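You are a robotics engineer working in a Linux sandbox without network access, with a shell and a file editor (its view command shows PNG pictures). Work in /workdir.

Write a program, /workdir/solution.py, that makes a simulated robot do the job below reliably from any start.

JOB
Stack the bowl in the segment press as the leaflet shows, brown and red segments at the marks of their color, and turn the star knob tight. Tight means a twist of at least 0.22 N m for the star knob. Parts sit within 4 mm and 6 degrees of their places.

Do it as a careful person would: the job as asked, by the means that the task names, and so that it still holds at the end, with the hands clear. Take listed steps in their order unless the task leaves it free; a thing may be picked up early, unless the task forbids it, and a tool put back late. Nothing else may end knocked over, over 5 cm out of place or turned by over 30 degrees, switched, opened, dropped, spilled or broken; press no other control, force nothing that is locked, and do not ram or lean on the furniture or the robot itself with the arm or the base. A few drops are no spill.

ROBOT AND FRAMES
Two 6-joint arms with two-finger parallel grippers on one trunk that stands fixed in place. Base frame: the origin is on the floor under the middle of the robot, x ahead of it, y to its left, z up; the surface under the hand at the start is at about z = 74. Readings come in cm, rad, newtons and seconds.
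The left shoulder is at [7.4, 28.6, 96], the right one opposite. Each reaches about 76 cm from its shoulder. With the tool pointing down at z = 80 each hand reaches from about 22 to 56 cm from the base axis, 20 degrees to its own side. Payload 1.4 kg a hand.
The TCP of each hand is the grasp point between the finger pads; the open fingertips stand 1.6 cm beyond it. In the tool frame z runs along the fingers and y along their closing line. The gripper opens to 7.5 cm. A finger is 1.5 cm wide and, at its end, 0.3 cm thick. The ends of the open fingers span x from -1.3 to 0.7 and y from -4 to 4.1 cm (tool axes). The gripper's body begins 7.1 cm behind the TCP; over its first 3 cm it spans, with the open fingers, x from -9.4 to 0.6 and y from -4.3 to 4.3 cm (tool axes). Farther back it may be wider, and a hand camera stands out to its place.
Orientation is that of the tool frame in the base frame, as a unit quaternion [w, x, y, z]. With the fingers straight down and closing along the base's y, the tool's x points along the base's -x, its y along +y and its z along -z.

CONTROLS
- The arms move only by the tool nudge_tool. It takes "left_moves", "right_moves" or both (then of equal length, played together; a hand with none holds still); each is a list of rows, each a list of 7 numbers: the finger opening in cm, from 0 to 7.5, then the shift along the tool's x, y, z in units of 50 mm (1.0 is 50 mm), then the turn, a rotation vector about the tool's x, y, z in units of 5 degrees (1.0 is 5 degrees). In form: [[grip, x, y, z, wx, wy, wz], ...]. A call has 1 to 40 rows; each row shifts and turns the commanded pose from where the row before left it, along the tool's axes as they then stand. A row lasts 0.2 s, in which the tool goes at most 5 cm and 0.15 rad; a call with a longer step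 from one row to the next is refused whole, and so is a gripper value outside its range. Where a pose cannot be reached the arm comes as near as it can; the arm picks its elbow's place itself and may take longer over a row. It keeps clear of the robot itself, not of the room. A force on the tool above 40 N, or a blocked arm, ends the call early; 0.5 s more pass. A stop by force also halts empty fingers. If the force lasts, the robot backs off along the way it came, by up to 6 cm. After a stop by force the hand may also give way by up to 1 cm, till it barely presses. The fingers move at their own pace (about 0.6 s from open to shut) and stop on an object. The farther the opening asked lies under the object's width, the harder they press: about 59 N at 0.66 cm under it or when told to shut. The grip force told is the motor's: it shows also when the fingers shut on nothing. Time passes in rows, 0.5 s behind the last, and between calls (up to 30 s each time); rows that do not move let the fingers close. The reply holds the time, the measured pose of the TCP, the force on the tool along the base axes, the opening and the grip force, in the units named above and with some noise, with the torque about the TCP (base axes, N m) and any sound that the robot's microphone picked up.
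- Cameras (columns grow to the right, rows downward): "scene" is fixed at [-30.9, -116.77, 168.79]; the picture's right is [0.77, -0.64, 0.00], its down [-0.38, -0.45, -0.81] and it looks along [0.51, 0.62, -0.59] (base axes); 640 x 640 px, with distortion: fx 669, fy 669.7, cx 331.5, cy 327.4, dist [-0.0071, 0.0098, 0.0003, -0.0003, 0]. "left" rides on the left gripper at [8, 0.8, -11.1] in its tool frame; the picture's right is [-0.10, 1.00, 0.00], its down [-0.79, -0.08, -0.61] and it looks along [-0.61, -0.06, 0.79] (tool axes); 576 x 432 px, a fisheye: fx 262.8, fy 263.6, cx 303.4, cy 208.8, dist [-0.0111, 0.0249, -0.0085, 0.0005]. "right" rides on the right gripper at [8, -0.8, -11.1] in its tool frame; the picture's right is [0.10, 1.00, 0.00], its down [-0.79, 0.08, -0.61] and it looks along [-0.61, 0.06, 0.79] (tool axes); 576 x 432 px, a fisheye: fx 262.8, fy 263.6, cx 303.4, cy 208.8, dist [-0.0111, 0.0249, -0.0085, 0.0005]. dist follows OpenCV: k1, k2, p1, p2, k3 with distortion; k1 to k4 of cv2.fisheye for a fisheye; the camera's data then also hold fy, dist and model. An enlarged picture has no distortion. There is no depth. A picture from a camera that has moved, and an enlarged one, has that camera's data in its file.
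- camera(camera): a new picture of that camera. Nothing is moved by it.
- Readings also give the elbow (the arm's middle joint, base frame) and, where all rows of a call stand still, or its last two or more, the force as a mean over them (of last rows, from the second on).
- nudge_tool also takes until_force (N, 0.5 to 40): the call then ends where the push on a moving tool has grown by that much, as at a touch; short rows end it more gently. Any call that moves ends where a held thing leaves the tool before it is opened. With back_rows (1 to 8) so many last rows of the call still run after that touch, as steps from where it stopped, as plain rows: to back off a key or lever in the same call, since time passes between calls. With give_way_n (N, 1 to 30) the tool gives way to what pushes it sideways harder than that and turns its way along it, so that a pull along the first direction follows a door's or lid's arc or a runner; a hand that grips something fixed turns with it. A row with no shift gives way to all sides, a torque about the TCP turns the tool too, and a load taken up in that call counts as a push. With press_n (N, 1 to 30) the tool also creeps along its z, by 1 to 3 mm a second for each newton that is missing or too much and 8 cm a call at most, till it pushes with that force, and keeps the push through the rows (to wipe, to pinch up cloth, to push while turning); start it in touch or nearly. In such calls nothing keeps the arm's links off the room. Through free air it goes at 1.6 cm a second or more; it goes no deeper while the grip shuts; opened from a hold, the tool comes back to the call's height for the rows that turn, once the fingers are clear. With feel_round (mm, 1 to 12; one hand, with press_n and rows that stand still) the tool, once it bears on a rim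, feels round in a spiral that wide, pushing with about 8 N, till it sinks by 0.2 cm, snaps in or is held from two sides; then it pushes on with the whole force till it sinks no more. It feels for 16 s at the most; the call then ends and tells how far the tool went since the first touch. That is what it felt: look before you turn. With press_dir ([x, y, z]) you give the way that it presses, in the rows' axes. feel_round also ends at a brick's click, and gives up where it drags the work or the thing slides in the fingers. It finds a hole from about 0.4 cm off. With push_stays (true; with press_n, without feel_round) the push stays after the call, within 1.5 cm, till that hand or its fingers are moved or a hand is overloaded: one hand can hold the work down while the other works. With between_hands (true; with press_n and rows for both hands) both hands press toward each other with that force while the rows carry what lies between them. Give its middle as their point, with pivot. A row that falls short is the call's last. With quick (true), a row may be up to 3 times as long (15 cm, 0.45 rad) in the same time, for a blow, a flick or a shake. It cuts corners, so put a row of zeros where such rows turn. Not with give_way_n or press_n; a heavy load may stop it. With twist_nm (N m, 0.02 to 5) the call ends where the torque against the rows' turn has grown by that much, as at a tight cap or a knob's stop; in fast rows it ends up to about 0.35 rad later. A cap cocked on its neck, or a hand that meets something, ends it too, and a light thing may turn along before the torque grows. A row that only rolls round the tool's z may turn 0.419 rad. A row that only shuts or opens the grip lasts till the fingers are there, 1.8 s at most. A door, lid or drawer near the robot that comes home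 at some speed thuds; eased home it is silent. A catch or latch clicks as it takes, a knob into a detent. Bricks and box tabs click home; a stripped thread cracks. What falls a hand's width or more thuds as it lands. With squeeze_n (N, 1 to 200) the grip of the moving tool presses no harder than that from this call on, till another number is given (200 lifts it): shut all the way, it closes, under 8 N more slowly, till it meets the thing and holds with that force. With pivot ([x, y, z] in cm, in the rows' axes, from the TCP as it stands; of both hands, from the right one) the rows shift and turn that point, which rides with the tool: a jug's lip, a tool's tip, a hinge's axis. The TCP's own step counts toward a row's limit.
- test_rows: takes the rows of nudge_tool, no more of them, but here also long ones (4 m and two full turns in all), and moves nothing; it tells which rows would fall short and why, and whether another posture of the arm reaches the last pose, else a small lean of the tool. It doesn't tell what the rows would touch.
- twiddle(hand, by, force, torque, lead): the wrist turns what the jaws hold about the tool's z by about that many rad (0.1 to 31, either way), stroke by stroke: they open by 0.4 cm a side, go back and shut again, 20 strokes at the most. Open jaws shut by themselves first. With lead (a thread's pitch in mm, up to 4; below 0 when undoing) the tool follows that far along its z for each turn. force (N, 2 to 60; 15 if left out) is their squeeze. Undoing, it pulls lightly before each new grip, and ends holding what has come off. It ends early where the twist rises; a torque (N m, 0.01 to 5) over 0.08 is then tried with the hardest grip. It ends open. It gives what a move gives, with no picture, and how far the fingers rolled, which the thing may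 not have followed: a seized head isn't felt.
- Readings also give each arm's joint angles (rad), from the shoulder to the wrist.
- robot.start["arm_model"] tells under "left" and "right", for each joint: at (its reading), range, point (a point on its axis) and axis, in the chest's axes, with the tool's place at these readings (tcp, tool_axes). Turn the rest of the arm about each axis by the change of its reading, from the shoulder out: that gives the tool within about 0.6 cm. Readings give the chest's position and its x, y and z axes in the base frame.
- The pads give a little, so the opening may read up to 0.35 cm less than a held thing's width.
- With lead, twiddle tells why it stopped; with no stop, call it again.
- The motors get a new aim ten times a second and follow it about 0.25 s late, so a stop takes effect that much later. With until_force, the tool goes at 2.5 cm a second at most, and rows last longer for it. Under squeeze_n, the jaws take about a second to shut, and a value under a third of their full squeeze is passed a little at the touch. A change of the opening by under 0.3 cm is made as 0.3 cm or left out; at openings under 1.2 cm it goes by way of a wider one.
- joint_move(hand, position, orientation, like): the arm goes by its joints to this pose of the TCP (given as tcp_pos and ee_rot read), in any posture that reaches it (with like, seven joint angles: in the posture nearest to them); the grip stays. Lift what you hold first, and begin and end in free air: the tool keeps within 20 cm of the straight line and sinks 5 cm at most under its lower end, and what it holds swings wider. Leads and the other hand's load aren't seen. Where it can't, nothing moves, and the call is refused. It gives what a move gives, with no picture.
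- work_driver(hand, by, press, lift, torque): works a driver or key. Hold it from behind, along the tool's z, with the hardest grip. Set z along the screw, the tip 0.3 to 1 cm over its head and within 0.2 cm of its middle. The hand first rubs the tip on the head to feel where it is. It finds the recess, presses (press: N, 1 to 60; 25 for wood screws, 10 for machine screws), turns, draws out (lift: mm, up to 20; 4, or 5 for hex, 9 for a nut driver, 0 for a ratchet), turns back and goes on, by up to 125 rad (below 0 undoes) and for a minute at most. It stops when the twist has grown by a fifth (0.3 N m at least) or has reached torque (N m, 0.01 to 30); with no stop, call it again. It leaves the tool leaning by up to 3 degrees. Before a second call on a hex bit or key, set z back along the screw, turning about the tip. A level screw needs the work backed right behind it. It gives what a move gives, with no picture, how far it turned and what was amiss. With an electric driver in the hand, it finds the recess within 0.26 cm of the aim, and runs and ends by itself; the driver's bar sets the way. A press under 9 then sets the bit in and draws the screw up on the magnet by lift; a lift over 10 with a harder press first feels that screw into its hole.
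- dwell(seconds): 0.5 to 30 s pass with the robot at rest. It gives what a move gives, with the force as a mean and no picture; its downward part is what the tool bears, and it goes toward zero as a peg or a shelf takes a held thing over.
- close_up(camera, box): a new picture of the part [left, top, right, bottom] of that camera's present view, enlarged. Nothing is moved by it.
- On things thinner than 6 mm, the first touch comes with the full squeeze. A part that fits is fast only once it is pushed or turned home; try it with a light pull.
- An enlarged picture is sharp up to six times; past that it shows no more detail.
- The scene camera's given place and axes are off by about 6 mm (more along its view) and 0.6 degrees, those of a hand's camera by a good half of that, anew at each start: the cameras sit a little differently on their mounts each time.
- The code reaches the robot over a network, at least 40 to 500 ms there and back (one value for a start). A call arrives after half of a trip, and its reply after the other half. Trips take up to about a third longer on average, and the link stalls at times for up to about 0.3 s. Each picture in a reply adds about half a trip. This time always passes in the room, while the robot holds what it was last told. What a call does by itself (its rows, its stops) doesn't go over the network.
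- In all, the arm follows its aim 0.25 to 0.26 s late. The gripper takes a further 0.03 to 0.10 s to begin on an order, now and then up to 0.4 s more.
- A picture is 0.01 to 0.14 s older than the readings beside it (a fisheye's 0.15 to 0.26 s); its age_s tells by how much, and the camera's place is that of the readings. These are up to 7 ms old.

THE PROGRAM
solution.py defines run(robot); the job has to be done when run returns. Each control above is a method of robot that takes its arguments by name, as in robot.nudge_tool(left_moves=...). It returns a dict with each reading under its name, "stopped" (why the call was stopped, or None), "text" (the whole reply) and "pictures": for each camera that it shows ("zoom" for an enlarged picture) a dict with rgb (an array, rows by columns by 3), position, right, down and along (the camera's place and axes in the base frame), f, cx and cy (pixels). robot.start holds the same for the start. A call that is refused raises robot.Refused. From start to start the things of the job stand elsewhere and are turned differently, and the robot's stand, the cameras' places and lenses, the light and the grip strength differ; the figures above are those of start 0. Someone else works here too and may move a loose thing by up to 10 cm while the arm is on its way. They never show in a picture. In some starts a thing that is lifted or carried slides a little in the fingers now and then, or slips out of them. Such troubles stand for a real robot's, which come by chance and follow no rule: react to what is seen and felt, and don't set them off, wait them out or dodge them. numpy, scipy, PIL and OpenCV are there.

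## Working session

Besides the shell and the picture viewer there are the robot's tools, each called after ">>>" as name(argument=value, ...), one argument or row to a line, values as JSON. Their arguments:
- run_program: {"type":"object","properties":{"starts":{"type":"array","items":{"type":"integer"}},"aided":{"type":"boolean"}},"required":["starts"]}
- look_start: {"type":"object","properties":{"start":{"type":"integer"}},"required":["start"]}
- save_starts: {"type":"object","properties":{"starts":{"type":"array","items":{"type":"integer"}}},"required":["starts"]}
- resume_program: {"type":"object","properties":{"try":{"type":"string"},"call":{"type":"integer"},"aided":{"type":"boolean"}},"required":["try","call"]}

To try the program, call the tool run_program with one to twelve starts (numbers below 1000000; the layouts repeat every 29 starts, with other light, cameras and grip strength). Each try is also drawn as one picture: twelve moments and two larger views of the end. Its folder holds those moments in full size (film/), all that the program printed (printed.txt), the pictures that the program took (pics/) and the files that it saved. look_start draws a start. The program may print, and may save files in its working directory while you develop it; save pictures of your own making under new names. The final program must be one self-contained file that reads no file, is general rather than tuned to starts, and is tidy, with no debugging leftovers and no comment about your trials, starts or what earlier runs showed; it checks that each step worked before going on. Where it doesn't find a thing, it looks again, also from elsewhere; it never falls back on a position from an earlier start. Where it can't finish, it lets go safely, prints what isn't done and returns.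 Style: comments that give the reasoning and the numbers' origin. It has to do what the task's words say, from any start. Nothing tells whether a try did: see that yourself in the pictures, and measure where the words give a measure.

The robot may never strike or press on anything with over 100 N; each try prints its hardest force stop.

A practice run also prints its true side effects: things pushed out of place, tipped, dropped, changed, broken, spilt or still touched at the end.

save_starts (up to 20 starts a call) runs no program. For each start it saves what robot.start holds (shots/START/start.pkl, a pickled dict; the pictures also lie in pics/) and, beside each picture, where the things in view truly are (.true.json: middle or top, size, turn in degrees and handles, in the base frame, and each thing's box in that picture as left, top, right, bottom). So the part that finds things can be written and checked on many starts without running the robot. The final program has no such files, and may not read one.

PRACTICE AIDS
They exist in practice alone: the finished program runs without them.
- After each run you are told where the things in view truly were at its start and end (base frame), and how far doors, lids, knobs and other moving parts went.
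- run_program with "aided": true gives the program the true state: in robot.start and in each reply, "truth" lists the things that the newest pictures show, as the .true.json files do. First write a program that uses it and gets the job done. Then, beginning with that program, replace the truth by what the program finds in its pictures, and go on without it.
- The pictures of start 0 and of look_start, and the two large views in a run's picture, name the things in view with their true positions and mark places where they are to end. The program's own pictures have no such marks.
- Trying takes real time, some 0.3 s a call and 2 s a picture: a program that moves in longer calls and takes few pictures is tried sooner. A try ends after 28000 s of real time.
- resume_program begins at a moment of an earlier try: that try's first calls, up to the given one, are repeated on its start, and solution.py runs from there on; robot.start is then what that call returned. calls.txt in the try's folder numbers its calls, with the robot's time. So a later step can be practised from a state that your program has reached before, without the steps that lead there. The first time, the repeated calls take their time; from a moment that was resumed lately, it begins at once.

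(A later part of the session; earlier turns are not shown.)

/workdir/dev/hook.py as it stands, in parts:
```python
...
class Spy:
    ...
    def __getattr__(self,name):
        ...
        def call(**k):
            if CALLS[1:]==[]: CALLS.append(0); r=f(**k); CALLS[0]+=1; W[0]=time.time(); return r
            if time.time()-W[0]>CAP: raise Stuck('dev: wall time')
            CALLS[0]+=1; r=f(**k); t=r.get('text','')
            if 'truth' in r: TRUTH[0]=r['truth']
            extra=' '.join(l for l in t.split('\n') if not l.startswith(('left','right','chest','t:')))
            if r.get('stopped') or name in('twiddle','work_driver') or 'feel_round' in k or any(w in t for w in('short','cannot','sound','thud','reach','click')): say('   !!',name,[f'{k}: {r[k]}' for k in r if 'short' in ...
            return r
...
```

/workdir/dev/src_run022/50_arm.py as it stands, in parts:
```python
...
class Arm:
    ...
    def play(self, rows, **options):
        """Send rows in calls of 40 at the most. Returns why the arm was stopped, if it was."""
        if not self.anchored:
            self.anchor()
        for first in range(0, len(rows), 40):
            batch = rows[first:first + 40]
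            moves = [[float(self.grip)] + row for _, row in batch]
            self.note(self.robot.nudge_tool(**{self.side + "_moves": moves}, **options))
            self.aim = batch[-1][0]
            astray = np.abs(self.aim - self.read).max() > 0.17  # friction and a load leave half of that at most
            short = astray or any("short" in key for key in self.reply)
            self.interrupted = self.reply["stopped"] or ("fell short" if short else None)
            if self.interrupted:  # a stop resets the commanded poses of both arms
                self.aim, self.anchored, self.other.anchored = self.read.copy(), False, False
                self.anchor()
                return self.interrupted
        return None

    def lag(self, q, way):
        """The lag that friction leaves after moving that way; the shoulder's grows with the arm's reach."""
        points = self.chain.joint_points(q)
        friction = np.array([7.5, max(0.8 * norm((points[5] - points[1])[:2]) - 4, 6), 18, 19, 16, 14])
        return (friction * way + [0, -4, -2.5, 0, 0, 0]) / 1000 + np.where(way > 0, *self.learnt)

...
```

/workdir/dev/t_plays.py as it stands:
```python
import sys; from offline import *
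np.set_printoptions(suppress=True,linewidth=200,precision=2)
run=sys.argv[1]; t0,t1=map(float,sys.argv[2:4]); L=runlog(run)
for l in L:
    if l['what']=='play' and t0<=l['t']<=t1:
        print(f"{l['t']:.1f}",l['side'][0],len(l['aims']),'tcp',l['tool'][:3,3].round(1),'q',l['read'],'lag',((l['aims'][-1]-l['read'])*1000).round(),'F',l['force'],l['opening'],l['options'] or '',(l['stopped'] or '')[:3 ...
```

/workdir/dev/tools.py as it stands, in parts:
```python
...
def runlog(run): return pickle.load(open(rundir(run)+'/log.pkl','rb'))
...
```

```bash
cd /workdir; ls runs/022_start37 | head -20; grep -n '!!' runs/022_start37/trace.txt | cut -c1-300 | head -20; head -c 1200 runs/022_start37/calls.txt
```

```text
calls.txt
film
film.png
log.pkl
pics
printed.txt
solution.py
start.pkl
state_1028.pkl
state_103.pkl
state_1030.pkl
state_106.pkl
state_1070.pkl
state_1108.pkl
state_1129.pkl
state_1164.pkl
state_1202.pkl
state_124.pkl
state_1246.pkl
state_139.pkl
485:1241.9 z359    !! nudge_tool  
488:1245.5 z360    !! nudge_tool  
547:1434.9 z401    !! nudge_tool  
551:1439.3 z402    !! nudge_tool  
602:1603.7 z435    !! nudge_tool  stopped in row 11 (right hand): the held thing left the tool
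683:1818.1 z493    !! nudge_tool  stopped in row 22 (right hand): the torque grew by the amount asked
694:2043.0 z503    !! nudge_tool  stopped in row 39 (right hand): the torque grew by the amount asked
697:2089.9 z505    !! nudge_tool  stopped in row 4 (right hand): the torque grew by the amount asked
699:2101.6 z506    !! nudge_tool  stopped in row 13 (right hand): the torque grew by the amount asked
1 0.8 s joint_move
2 2.0 s nudge_tool
3 2.8 s joint_move
4 6.7 s nudge_tool
5 9.7 s nudge_tool
6 9.8 s close_up
7 13.2 s nudge_tool
8 13.3 s close_up
9 13.4 s close_up
10 16.0 s nudge_tool
11 16.1 s close_up
12 16.2 s close_up
13 18.8 s nudge_tool
14 18.9 s close_up
15 19.0 s close_up
16 20.1 s nudge_tool
17 25.3 s nudge_tool
18 29.5 s nudge_tool
19 29.6 s close_up
20 33.0 s nudge_tool
21 33.0 s close_up
22 33.4 s close_up
23 36.0 s nudge_tool
24 36.1 s close_up
25 36.2 s close_up
26 38.9 s nudge_tool
27 39.0 s close_up
28 39.1 s close_up
29 43.1 s nudge_tool
30 43.2 s close_up
31 46.4 s nudge_tool
32 46.5 s close_up
33 52.4 s nudge_tool
34 52.5 s close_up
35 57.2 s nudge_tool
36 57.2 s close_up
37 62.1 s nudge_tool
38 70.7 s nudge_tool
39 70.8 s close_up
40 77.7 s nudge_tool
41 77.8 s close_up
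42 83.1 s nudge_tool
43 83.1 s close_up
44 90.2 s nudge_tool
45 90.3 s close_up
46 124.2 s nudge_tool
47 132.1 s nudge_tool
48 132.2 s close_up
49 138.1 s nudge_tool
50 138.1 s close_up
51 140.1 s nudge_tool
52 141.5 s nudge_tool
53 142.7 s nudge_tool
54 143.6 s nudge_tool
55 146.4 s nudge_tool
56 146.5 s close_up
57 155.7 s nudge_tool
58 157.7 s nudge_tool
59 157.8 s close_up
60 157.9 s clo
```

```bash
cd /workdir; cat runs/02*/trace.txt runs/017*/trace.txt | grep '!!' | sed -E 's/^ *[0-9.]+ z-?[0-9]+ +//' | sed -E 's/[0-9]+\.?[0-9]*/N/g' | cut -c1-220 | sort | uniq -c | sort -rn | head -30
```

```text
     22 !! nudge_tool  stopped in row N (right hand): the torque grew by the amount asked
     10 !! nudge_tool stopped in row N (left hand): the torque grew by the amount asked
      9 !! nudge_tool  stopped in row N (left hand): the held thing left the tool
      9 !! nudge_tool 
      4 !! nudge_tool  
      3 !! nudge_tool stops so far: N, the hardest at N N stopped in row N (right hand): the torque grew by the amount asked
      3 !! nudge_tool stopped in row N (left hand): the held thing left the tool
      3 !! nudge_tool  stops so far: N, the hardest at N N stopped in row N (right hand): the torque grew by the amount asked
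      3 !! nudge_tool  stopped in row N (right hand): the held thing left the tool
      2 !! nudge_tool stopped in row N (right hand): the torque grew by the amount asked
      2 !! nudge_tool  stops so far: N, the hardest at N N stopped in row N (right hand): the force on the tool passed its limit at N N (the readings are from after the stop)
      1 !! nudge_tool stops so far: N, the hardest at N N stopped in row N (right hand): the force on the tool passed its limit at N N (the readings are from after the stop)
      1 !! nudge_tool  heard: thud, thud, thud stopped in row N (left hand): the held thing left the tool
      1 !! nudge_tool  heard: thud stopped in row N (left hand): the held thing left the tool
```

```bash
cd /workdir; awk '$2>1232 && $2<1250' runs/022_start37/calls.txt; sed -n 476,492p runs/022_start37/trace.txt | cut -c1-200; cd dev; python3 t_plays.py 22_37 1236 1248 2>&1 | cut -c1-220 | head -30
```

```text
893 1234.1 s nudge_tool
894 1235.3 s nudge_tool
895 1236.7 s nudge_tool
896 1236.8 s close_up
897 1238.1 s nudge_tool
898 1239.3 s nudge_tool
899 1239.4 s close_up
900 1239.6 s close_up
901 1241.9 s nudge_tool
902 1243.3 s nudge_tool
903 1245.5 s nudge_tool
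904 1245.6 s close_up
905 1247.3 s nudge_tool
906 1248.1 s joint_move
1231.9 z356   step [-0.8 -1.8 -9.2 -0.   0.4 -0.3] [-3.2 -0.7  2.8]
1234.1 z356   step [-0.2 -1.4 -5.3 -0.1 -0.   0. ] [-6.7 -0.9  2.4]
1235.3 z356   step [-0.4 -2.1 -4.1  0.1 -0.1  0.2] [-7.  -1.2  3. ]
1236.7 z356   step [-0.1 -2.3 -3.9  0.1 -0.1  0.2] [-6.6 -0.8  3.8]
1236.7 z357   stall [-0.3 -1.3 -4.  -0.5 -0.3  0.1] [-0.4 -1.7  0. ]
1238.1 z357   step [ 0.  -1.5 -2.5 -0.2 -0.3 -0.2] [-0.2 -0.6  3.4]
1239.3 z357   step [ 0.2 -1.7 -2.1 -0.1 -0.3 -0.2] [-1.  -0.7  3.5]
1239.3 z358   stall [ 0.2 -1.2 -2.2 -0.1 -0.3 -0.2] [ 0.1 -2.5  0. ]
1239.3 z359 down [ 0.2 -1.2 -2.2 -0.1 -0.3 -0.2]
1241.9 z359    !! nudge_tool  
1245.5 z360 LEFT maple segment [ 0.3  0.8  0.1 -0.2 -0.3 -0.6] 0.9 103
1245.5 z360 PLAN [call 904] maple segment [47.  -4.4 76.7] t1 lean 6 pinch 0 right -> seat 30 effort 0 lean 5 cost 14 cpu 89 wall 1509
1245.5 z360    !! nudge_tool  
1248.1 z360 PICK FAILED 4.19
1248.1 z360 PLAN [call 906] maple segment [47.  -4.4 76.7] t1 lean 6 pinch 0 right -> seat 30 effort 0 lean 5 cost 19 cpu 90 wall 1511
1259.0 z361    refit TARGET maple segment [47.  -4.4 76.7] 0.96 [-0.4 -3.7 -0.5 -0.5 -0.2  0.4]
1266.1 z362    held 0.83 105 [-1.3  0.2  0.7 -0.1  2.1  0.6] open 2.3
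1236.7 r 4 tcp [ 54.6 -20.5  80.9] q [ 0.11  0.98  1.08  1.06  1.04 -1.46] lag [  7.  35.   5. -28.  27. -20.] F [-6.63 -0.81  3.81] 2.3  
1238.1 r 3 tcp [ 54.6 -20.5  80.8] q [ 0.11  0.99  1.08  1.06  1.05 -1.46] lag [  5.  23.  22. -26.  27. -17.] F [-0.22 -0.56  3.39] 2.3  
1239.3 r 3 tcp [ 54.6 -20.4  80.7] q [ 0.11  0.99  1.08  1.06  1.05 -1.46] lag [  4.  29.  17. -24.  25. -17.] F [-0.97 -0.65  3.54] 2.3  
1241.9 r 8 tcp [ 54.6 -20.5  80.6] q [ 0.1   0.98  1.09  1.04  1.05 -1.46] lag [ -5. -39.  20. -31.  20.  15.] F [13.45  1.19 -1.26] 2.3  
1243.3 r 1 tcp [ 54.6 -20.5  80.5] q [ 0.1   0.98  1.09  1.04  1.04 -1.46] lag [ -5. -42.  23. -34.  23.  16.] F [-0.58  0.19 -0.31] 4.9  
1245.5 r 8 tcp [ 55.4 -20.8  86.5] q [ 0.1   1.    0.82  1.32  1.05 -1.47] lag [   0. -107.  162. -117.   14.   16.] F [-7.76  0.79 -3.27] 4.9  
```

```bash
cd /workdir; grep -rhoE "(left|right) hand[^\n]{0,200}" runs/0[01]*/printed.txt 2>/dev/null | sed -E 's/[0-9]+\.?[0-9]*/N/g' | cut -c1-240 | sort | uniq -c | sort -rn | head; cd dev; python3 t_plays.py 22_37 1245 1262 2>&1 | cut -c1-220 | head; cat t_plays.py
```

```text
      1 right hand would fall short: row N (row N: joi
      1 right hand would fall short', 'truth', 'pictures'])
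      1 right hand out of reach, approached as far as the arm ca
1245.5 r 8 tcp [ 55.4 -20.8  86.5] q [ 0.1   1.    0.82  1.32  1.05 -1.47] lag [   0. -107.  162. -117.   14.   16.] F [-7.76  0.79 -3.27] 4.9  
1248.1 r 45 tcp [ 56.4 -20.9  91.9] q [ 0.09  1.03  0.54  1.51  1.04 -1.47] lag [ 364. -185.  793. -539.  448. 3471.] F [6.1 0.1 2.1] 4.19  fell short
1259.0 r 44 tcp [46.8 -4.4 82.9] q [0.45 0.81 1.33 0.99 1.48 1.99] lag [  6.  33.   5. -16.  16.  12.] F [0.6  0.1  2.81] 4.19  
1260.2 r 2 tcp [46.5 -4.9 80.6] q [0.44 0.85 1.36 0.95 1.48 1.98] lag [-10.  29.   7. -27.  16. -15.] F [0.4 0.1 3.4] 4.19  
1261.5 r 4 tcp [46.6 -4.9 78.3] q [0.44 0.88 1.39 0.88 1.49 1.98] lag [ -9.  31.   2. -17.  14. -12.] F [0.4  1.08 3.28] 4.19  
import sys; from offline import *
np.set_printoptions(suppress=True,linewidth=200,precision=2)
run=sys.argv[1]; t0,t1=map(float,sys.argv[2:4]); L=runlog(run)
for l in L:
    if l['what']=='play' and t0<=l['t']<=t1:
        print(f"{l['t']:.1f}",l['side'][0],len(l['aims']),'tcp',l['tool'][:3,3].round(1),'q',l['read'],'lag',((l['aims'][-1]-l['read'])*1000).round(),'F',l['force'],l['opening'],l['options'] or '',(l['stopped'] or '')[:30])
```

```bash
cd /workdir; cat > solution.py <<'E'
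def run(robot):
    r = robot.nudge_tool(right_moves=[[4.9,0,0,0,0,0,0]])
    print([l[:260] for l in r['text'].split('\n') if not l.startswith(('left_','chest'))])
E
```

```text
(no output)
```

>>> resume_program(
  try="022_start37",
  call=901,
  aided=true,
)

```text
start 37: the program ran to its end; ended at 1243 s after 1 calls; force stops 0; side effects: none; picture: runs/023_start37/film.png
truly, at the start (base frame, cm): segment press middle [46.9, -19.9, 83.3], turned -90.0 degrees; maple segment middle [42.1, -6.9, 76.6], turned -93.0 degrees; walnut segment middle [39.9, 8.7, 76.6], turned -88.0 degrees; maple segment middle [39.9, 1.9, 76.6], turned -92.0 degrees; padauk segment middle [38.9, 26.1, 75.2], turned 7.0 degrees; maple segment middle [46.0, -4.9, 76.6], turned -89.0 degrees; walnut segment middle [45.0, 10.6, 76.6], turned 176.0 degrees; maple segment middle [46.1, 1.9, 76.6], turned -86.0 degrees; padauk segment middle [46.8, 16.8, 76.6], turned -61.0 degrees; maple segment middle [52.2, -4.9, 76.6], turned -94.0 degrees; walnut segment middle [52.3, 8.7, 76.6], turned -87.0 degrees; maple segment middle [52.3, 1.9, 76.6], turned -91.0 degrees; padauk segment middle [52.8, 18.1, 76.6], turned 105.0 degrees; centering spider middle [71.6, -20.1, 79.0], turned 179.0 degrees; large walnut ring middle [45.4, -39.9, 76.4], turned -90.0 degrees; middle maple ring middle [53.8, -61.7, 76.4], turned -101.0 degrees
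truly, at the end (base frame, cm): segment press middle [46.9, -19.9, 83.3], turned -90.0 degrees; maple segment middle [53.6, -20.0, 79.1], turned -90.0 degrees; walnut segment middle [46.9, -26.5, 79.1], turned 180.0 degrees; maple segment middle [40.3, -19.8, 79.1], turned 89.0 degrees; padauk segment middle [52.6, -23.3, 79.1], turned -121.0 degrees; maple segment middle [46.0, -4.9, 76.6], turned -89.0 degrees; walnut segment middle [41.2, -16.5, 79.1], turned 59.0 degrees; maple segment middle [43.5, -25.6, 79.1], turned 149.0 degrees; padauk segment middle [47.0, -13.3, 79.1], turned 1.0 degrees; maple segment middle [50.2, -25.7, 79.1], turned -151.0 degrees; walnut segment middle [52.7, -16.6, 79.1], turned -60.0 degrees; maple segment middle [52.3, 1.9, 76.6], turned -91.0 degrees; padauk segment middle [41.2, -23.1, 79.1], turned 120.0 degrees; centering spider middle [71.6, -20.1, 79.0], turned 179.0 degrees; large walnut ring middle [45.4, -39.9, 76.4], turned -90.0 degrees; middle maple ring middle [53.8, -61.6, 76.4], turned -101.0 degrees
['t: 1243.3', 'right_tcp_pos: [53.7, -20.46, 80.2]', 'right_ee_rot: [0.173, -0.682, 0.683, 0.195]', 'right_force: [-0.9, -0.5, 0.3]', 'right_mean force: [-0.47, 0.21, 0.07]', 'right_torque: [0.01, -0.01, -0.02]', 'right_opening: 4.9', 'right_gripper_force: 0.0', 'right_joint angles: [0.103, 0.981, 0.0, 1.091, 1.044, 1.045, -1.461]', 'right_elbow: [29.81, -27.53, 110.69]', "right hand out of reach, approached as far as the arm can: row 1 (row 1: the arm can't take that pose from this posture; short by 0.0 cm and 0.052 rad)", "right joints allow a turn about the tool's z of: [3.665, -0.524]"]
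```

```bash
cd /workdir/dev; cat > t_release.py <<'E'
import sys,glob; from offline import *
np.set_printoptions(suppress=True,linewidth=200,precision=1)
for run in sys.argv[1:]:
    L=[l for l in runlog(run) if l['what']=='play']
    for i,l in enumerate(L[:-1]):
        b=l['before']
        if len(l['aims'])==1 and b['grip']==l['grip'] and l['opening']>b['opening']+.3 and i and L[i-1]['grip']==0 and L[i-1]['opening']>.5:
            n=L[i+1]; lag=(b['aim']-b['read'])*1000
            print(f"{l['t']:6.0f}",l['side'][0],'lag',lag.round(),'pitch %4.0f'%lag[1:4].sum(),'F',b['force'],'->',l['force'],'moved',((l['read']-b['read'])*1000).round(),'next',((n['aims'][-1]-n['read'])*1000).round())
E
python3 t_release.py 22_37 | cut -c1-210
```

```text
   191 r lag [ -7.  25.  15. -26. -21. -12.] pitch   14 F [0.6 0.8 3.3] -> [1.  0.8 3.5] moved [ 1. -2.  6. -4.  1.  3.] next [ -4. -30. -26.  25.  -7.  -8.]
   235 l lag [  5.  22.  15. -20.  15. -14.] pitch   16 F [0.6 0.6 3.2] -> [-0.4  1.   3.3] moved [ 0. -0.  1. -1. -0.  0.] next [  6. -37. -17.  16.  15. -14.]
   267 r lag [ -6.  25.  41. -56.  14.   9.] pitch   10 F [0.6 1.2 5.7] -> [1.2 1.5 0.4] moved [ 1. -2.  2. -1. -4. -1.] next [ -3. -43. -16.  23.  14.   6.]
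   324 r lag [  3.  23.  11. -25.  16.   7.] pitch    9 F [-1.8 -1.3  4.4] -> [-0.2 -0.8  3.5] moved [ 1. -0.  1. -4.  2.  2.] next [  2. -32. -23.  23.  13.   6.]
   362 l lag [  4.  20.  27. -33. -17.  11.] pitch   14 F [0.5 0.6 3.2] -> [-0.2  0.7  3.2] moved [ 0. -0.  1. -1. -0.  0.] next [  8. -43. -18.  24. -16.  14.]
   398 r lag [ -1.  41.  -2. -31. -13. -10.] pitch    7 F [-3.8  0.8  4.7] -> [-4.   0.9  3.7] moved [-0. 11. -2. -4.  1. -0.] next [ -1. -34. -31.  27. -12. -10.]
   434 r lag [  6.  22. -10.  13.  15. -12.] pitch   25 F [-10.1  -4.7   0.3] -> [-8.6 -4.5  0.2] moved [-0.  2. -3.  3. -1.  0.] next [  6. -38. -19.  19.  16.  -9.]
   471 l lag [  4.  21.  16. -22.  16. -15.] pitch   15 F [-0.   0.3  3.1] -> [-0.2  0.6  2.8] moved [ 0.  3. -1.  0.  1.  0.] next [  5. -40. -16.  21.  17. -15.]
   527 r lag [ 10.  20.  19. -35.  13.   9.] pitch    5 F [ 1.  -1.7  3.7] -> [-0.6 -1.7  3.4] moved [ 2.  1.  1. -1.  0.  3.] next [  3. -38. -14.  14.  12.   0.]
   562 l lag [  3.  26.  13. -31.  14. -17.] pitch    8 F [-0.8  0.7  4.5] -> [-0.6  0.6  3.5] moved [ 0.  4. -0. -6. -1.  0.] next [  5. -35. -18.  17.  17. -14.]
   718 r lag [  3.  26.  34. -41. -17. -12.] pitch   18 F [-0.6 -1.4  4.7] -> [-1.1 -1.2  4. ] moved [-1. 10. -3. -1. -2. -1.] next [  5. -58.  20.   5. -12. -10.]
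   739 r lag [  7.  32.  25. -40.  17.   9.] pitch   16 F [-1.6 -2.8  5.8] -> [-2.6 -5.   5.9] moved [ 0.  6. -3. -1.  6. -1.] next [  8. -46. -11.  22.  13.   8.]
   759 r lag [  5.  19.  46. -54.  13.   5.] pitch   11 F [1.8 1.  5.9] -> [ 0.2 -0.7  3.7] moved [-0.  5. -2. -2. -0. -0.] next [  6. -54.   2.  10.  14.   7.]
   848 r lag [  9.  21.  26. -32.   7.   1.] pitch   16 F [-3.3 -3.2  2.5] -> [-1.5 -1.4  2.8] moved [ 4.  0.  2. -2.  2. -0.] next [  5. -53.   2.   6.   6.   2.]
   882 l lag [  4.  32.   4. -24.  11. -17.] pitch   12 F [-0.7  1.4  5.3] -> [-0.3  0.9  4.4] moved [ 1.  6.  1. -5.  0.  0.] next [ -6. -32. -20.  30. -19. -17.]
   998 r lag [  3.  27.  13. -29.  23.  -9.] pitch   11 F [-2.2 -0.5  3.2] -> [-2.8 -0.8  2.9] moved [ 1.  0.  1. -2.  6.  0.] next [  4. -37. -26.  23.  15.  -8.]
  1088 r lag [  9.  21.  16. -31.  13.  13.] pitch    6 F [-0.9 -2.6  5.1] -> [-1.  -1.9  4. ] moved [-1.  1.  1. -5. -1. -1.] next [  5. -42.  -9.  14.  13.   7.]
  1145 r lag [ -1.  23.  11. -18. -13.  11.] pitch   15 F [-2.1 -0.1  4.3] -> [-1.8  0.3  3.4] moved [ 1.  1. -1.  0.  0.  4.] next [ -2. -45.  -5.  15. -14.   6.]
  1196 r lag [  5.  25.  15. -26.  13.   7.] pitch   14 F [-1.  -0.6  3.9] -> [-1.3 -0.4  3.3] moved [ 0.  0.  1. -1.  0.  0.] next [  4. -44.  -5.  18.  14.   7.]
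  1243 r lag [ -5. -39.  20. -31.  20.  15.] pitch  -50 F [13.4  1.2 -1.3] -> [-0.6  0.2 -0.3] moved [ 0.  3. -3.  3. -3. -0.] next [   0. -107.  162. -117.   14.   16.]
  1298 r lag [  4.  37.   1. -10.  13.  -6.] pitch   28 F [-1.5 -0.7  5.2] -> [-1.2 -0.4  3.6] moved [-1.  1.  2.  0. -1.  1.] next [  3. -27. -41.  38.  12.  -7.]
  1341 l lag [  3.  38.  22. -55.   9. -18.] pitch    5 F [-2.1  1.8  5.9] -> [-1.3  1.8  4.5] moved [  1.  14.   1. -17.   1.  -2.] next [  3. -36. -10.  16.  10. -14.]
  1385 r lag [  5.  32.   4. -20. -17. -14.] pitch   16 F [-6.4 -2.9  3.7] -> [-4.5 -1.7  2.4] moved [ 0.  4. -0. -1. -1. -2.] next [  6. -43. -19.  25. -12.  -6.]
  1437 r lag [ -9.  29. -34. -34. -17.  16.] pitch  -39 F [-10.2  -3.    3.8] -> [-0.3  0.2  0.1] moved [ 2.  0. -0.  2.  2. -2.] next [ -8. -72.  45. -45.  -9.  14.]
  1492 r lag [ -9.  17.  17. -34.  17. -18.] pitch    0 F [0.9 1.6 5. ] -> [1.  1.1 3.4] moved [ -0.  -1.   8. -15.   1.  -3.] next [ -6. -31. -20.  20.  15.  -7.]
  1541 r lag [  7.  20. -12.  11.  18.  12.] pitch   19 F [-8.5 -3.6  0.9] -> [-5.5 -3.3  0.3] moved [ 1. -0.  0. -1.  2.  1.] next [  8. -38. -10.  11.  17.   8.]
  1678 r lag [ -4.  21.  16. -34. -14.  -6.] pitch    3 F [1.1 1.9 5.5] -> [0.2 1.1 3.8] moved [-1.  1.  1. -6. -1.  1.] next [ -3. -37. -13.  12. -11.  -5.]
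  1725 r lag [  6.  27.  15. -44.  19. -12.] pitch   -2 F [0.5 0.  5.7] -> [0.4 0.  4.4] moved [  1.  -0.   5. -22.  -0.  -3.] next [  6. -29. -26.  22.  17.  -7.]
  1774 r lag [  9.  26.  10. -24.  23.  14.] pitch   12 F [ 0.9 -0.5  3.2] -> [-1.3 -1.2  2.5] moved [ 0. -1.  2. -2.  5.  4.] next [  5.  22. -10.  21.  14.   9.]
  1827 r lag [  1.  11. -19.  13.   1.   5.] pitch    4 F [12.4  3.2  6.1] -> [1.1 0.6 0.7] moved [ 1.  2. -4.  2.  2.  1.] next [  0.  13. -41.   9.   0.   2.]
  1853 r lag [  8. -25. -10.   3.  -9.  27.] pitch  -32 F [ 9.4 -0.5  1.3] -> [ 0.9 -0.4  0.3] moved [-0.  2. -3.  3.  2.  1.] next [ -5. -23. -14.   1.  15. -16.]
  1879 r lag [ 10. -22. -13.   2. -14.  14.] pitch  -33 F [12.4  0.4  1.8] -> [ 1.  -0.3  0.1] moved [-0.  4. -3.  3.  2. -0.] next [ -8. -25. -10.   1. -17. -16.]
  1905 r lag [  9. -20. -17.   7. -13.  10.] pitch  -30 F [12.8  0.3  2.7] -> [0.7 0.  0.1] moved [-0.  3. -5.  3.  3.  2.] next [ -9. -24. -14.  -0. -17. -21.]
  1931 r lag [ 12. -25. -11.   1.  -9.  15.] pitch  -34 F [11.4 -0.7  2. ] -> [1.2 0.1 0.1] moved [-1.  5. -7.  7.  2. -1.] next [ -7. -25. -10.  -4. -17. -14.]
  1953 r lag [ 10. -22.  -9.  -2. -15.  20.] pitch  -33 F [ 7.7 -1.2  0.6] -> [0.6 0.1 0. ] moved [-1.  3. -3.  4.  2. -1.] next [ -9. -28.  -8.  -3. -18. -19.]
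  1980 r lag [  8. -29. -10.   3. -13.  20.] pitch  -35 F [11.  -0.2  1.3] -> [ 0.9 -0.1  0.3] moved [-1.  3. -3.  3.  2. -2.] next [ -9. -25. -12.  -2.  13. -18.]
  2006 r lag [  9. -19. -16.   7. -10.  20.] pitch  -28 F [10.6 -0.6  2.5] -> [ 0.9 -0.1  0.1] moved [-1.  1. -1.  1.  1. -1.] next [-12. -25. -16.   2. -16. -20.]
  2032 r lag [ 11. -24. -17.   6. -11.  14.] pitch  -35 F [11.7 -0.8  1.8] -> [ 1.  -0.1  0.2] moved [ 0.  2. -3.  3.  4.  0.] next [-10. -30.  -8.  -2. -16. -17.]
  2058 r lag [-0. -1. -1.  3. -2.  0.] pitch    1 F [0.4 0.  0.2] -> [-0.3 -0.1 -0.2] moved [2. 0. 0. 0. 0. 0.] next [  8. -36.   9.  27. -15. -12.]
  2082 r lag [-13.  22.   0.   9.  10.  53.] pitch   31 F [-11.8  -3.   -0. ] -> [-11.9  -2.1  -2.7] moved [-2. -3.  5. -4. -0. 39.] next [ -8. -47.  35. -36. -16. -13.]
  2093 r lag [ 1. -0.  1. -2.  1.  6.] pitch   -1 F [ 0.  -0.9  0.5] -> [-0.3  0.3 -0.2] moved [-0. -0.  0. -0.  0. -0.] next [ -8.  29. -22.  28.  13.  10.]
  2108 r lag [ 0. -1.  1. -0. -0.  0.] pitch   -0 F [-1.1 -0.4 -0.4] -> [-0.3 -0.1 -0.2] moved [ 0. -2.  3. -3. -1.  0.] next [  7. -34.  17.  19.  13.  -9.]
```

```bash
cd /workdir/dev; python3 - <<'E'
p='src/50_arm.py'; s=open(p).read()
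s=s.replace('''short = astray or any("short" in key for key in self.reply)''','''short = astray or "out of reach" in self.reply["text"]''')
open(p,'w').write(s)
p='hook.py'; s=open(p).read()
s=s.replace("""if not l.startswith(('left','right','chest','t:')))""","""if not l.startswith(('left_','right_','chest','t:','left joints','right joints')))""")
s=s.replace("""name,[f'{k}: {r[k]}' for k in r if 'short' in k] or '',extra""","""name,extra""")
open(p,'w').write(s)
E
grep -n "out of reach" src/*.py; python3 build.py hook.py
```

```text
src/50_arm.py:104:            short = astray or "out of reach" in self.reply["text"]
2633 lines
```

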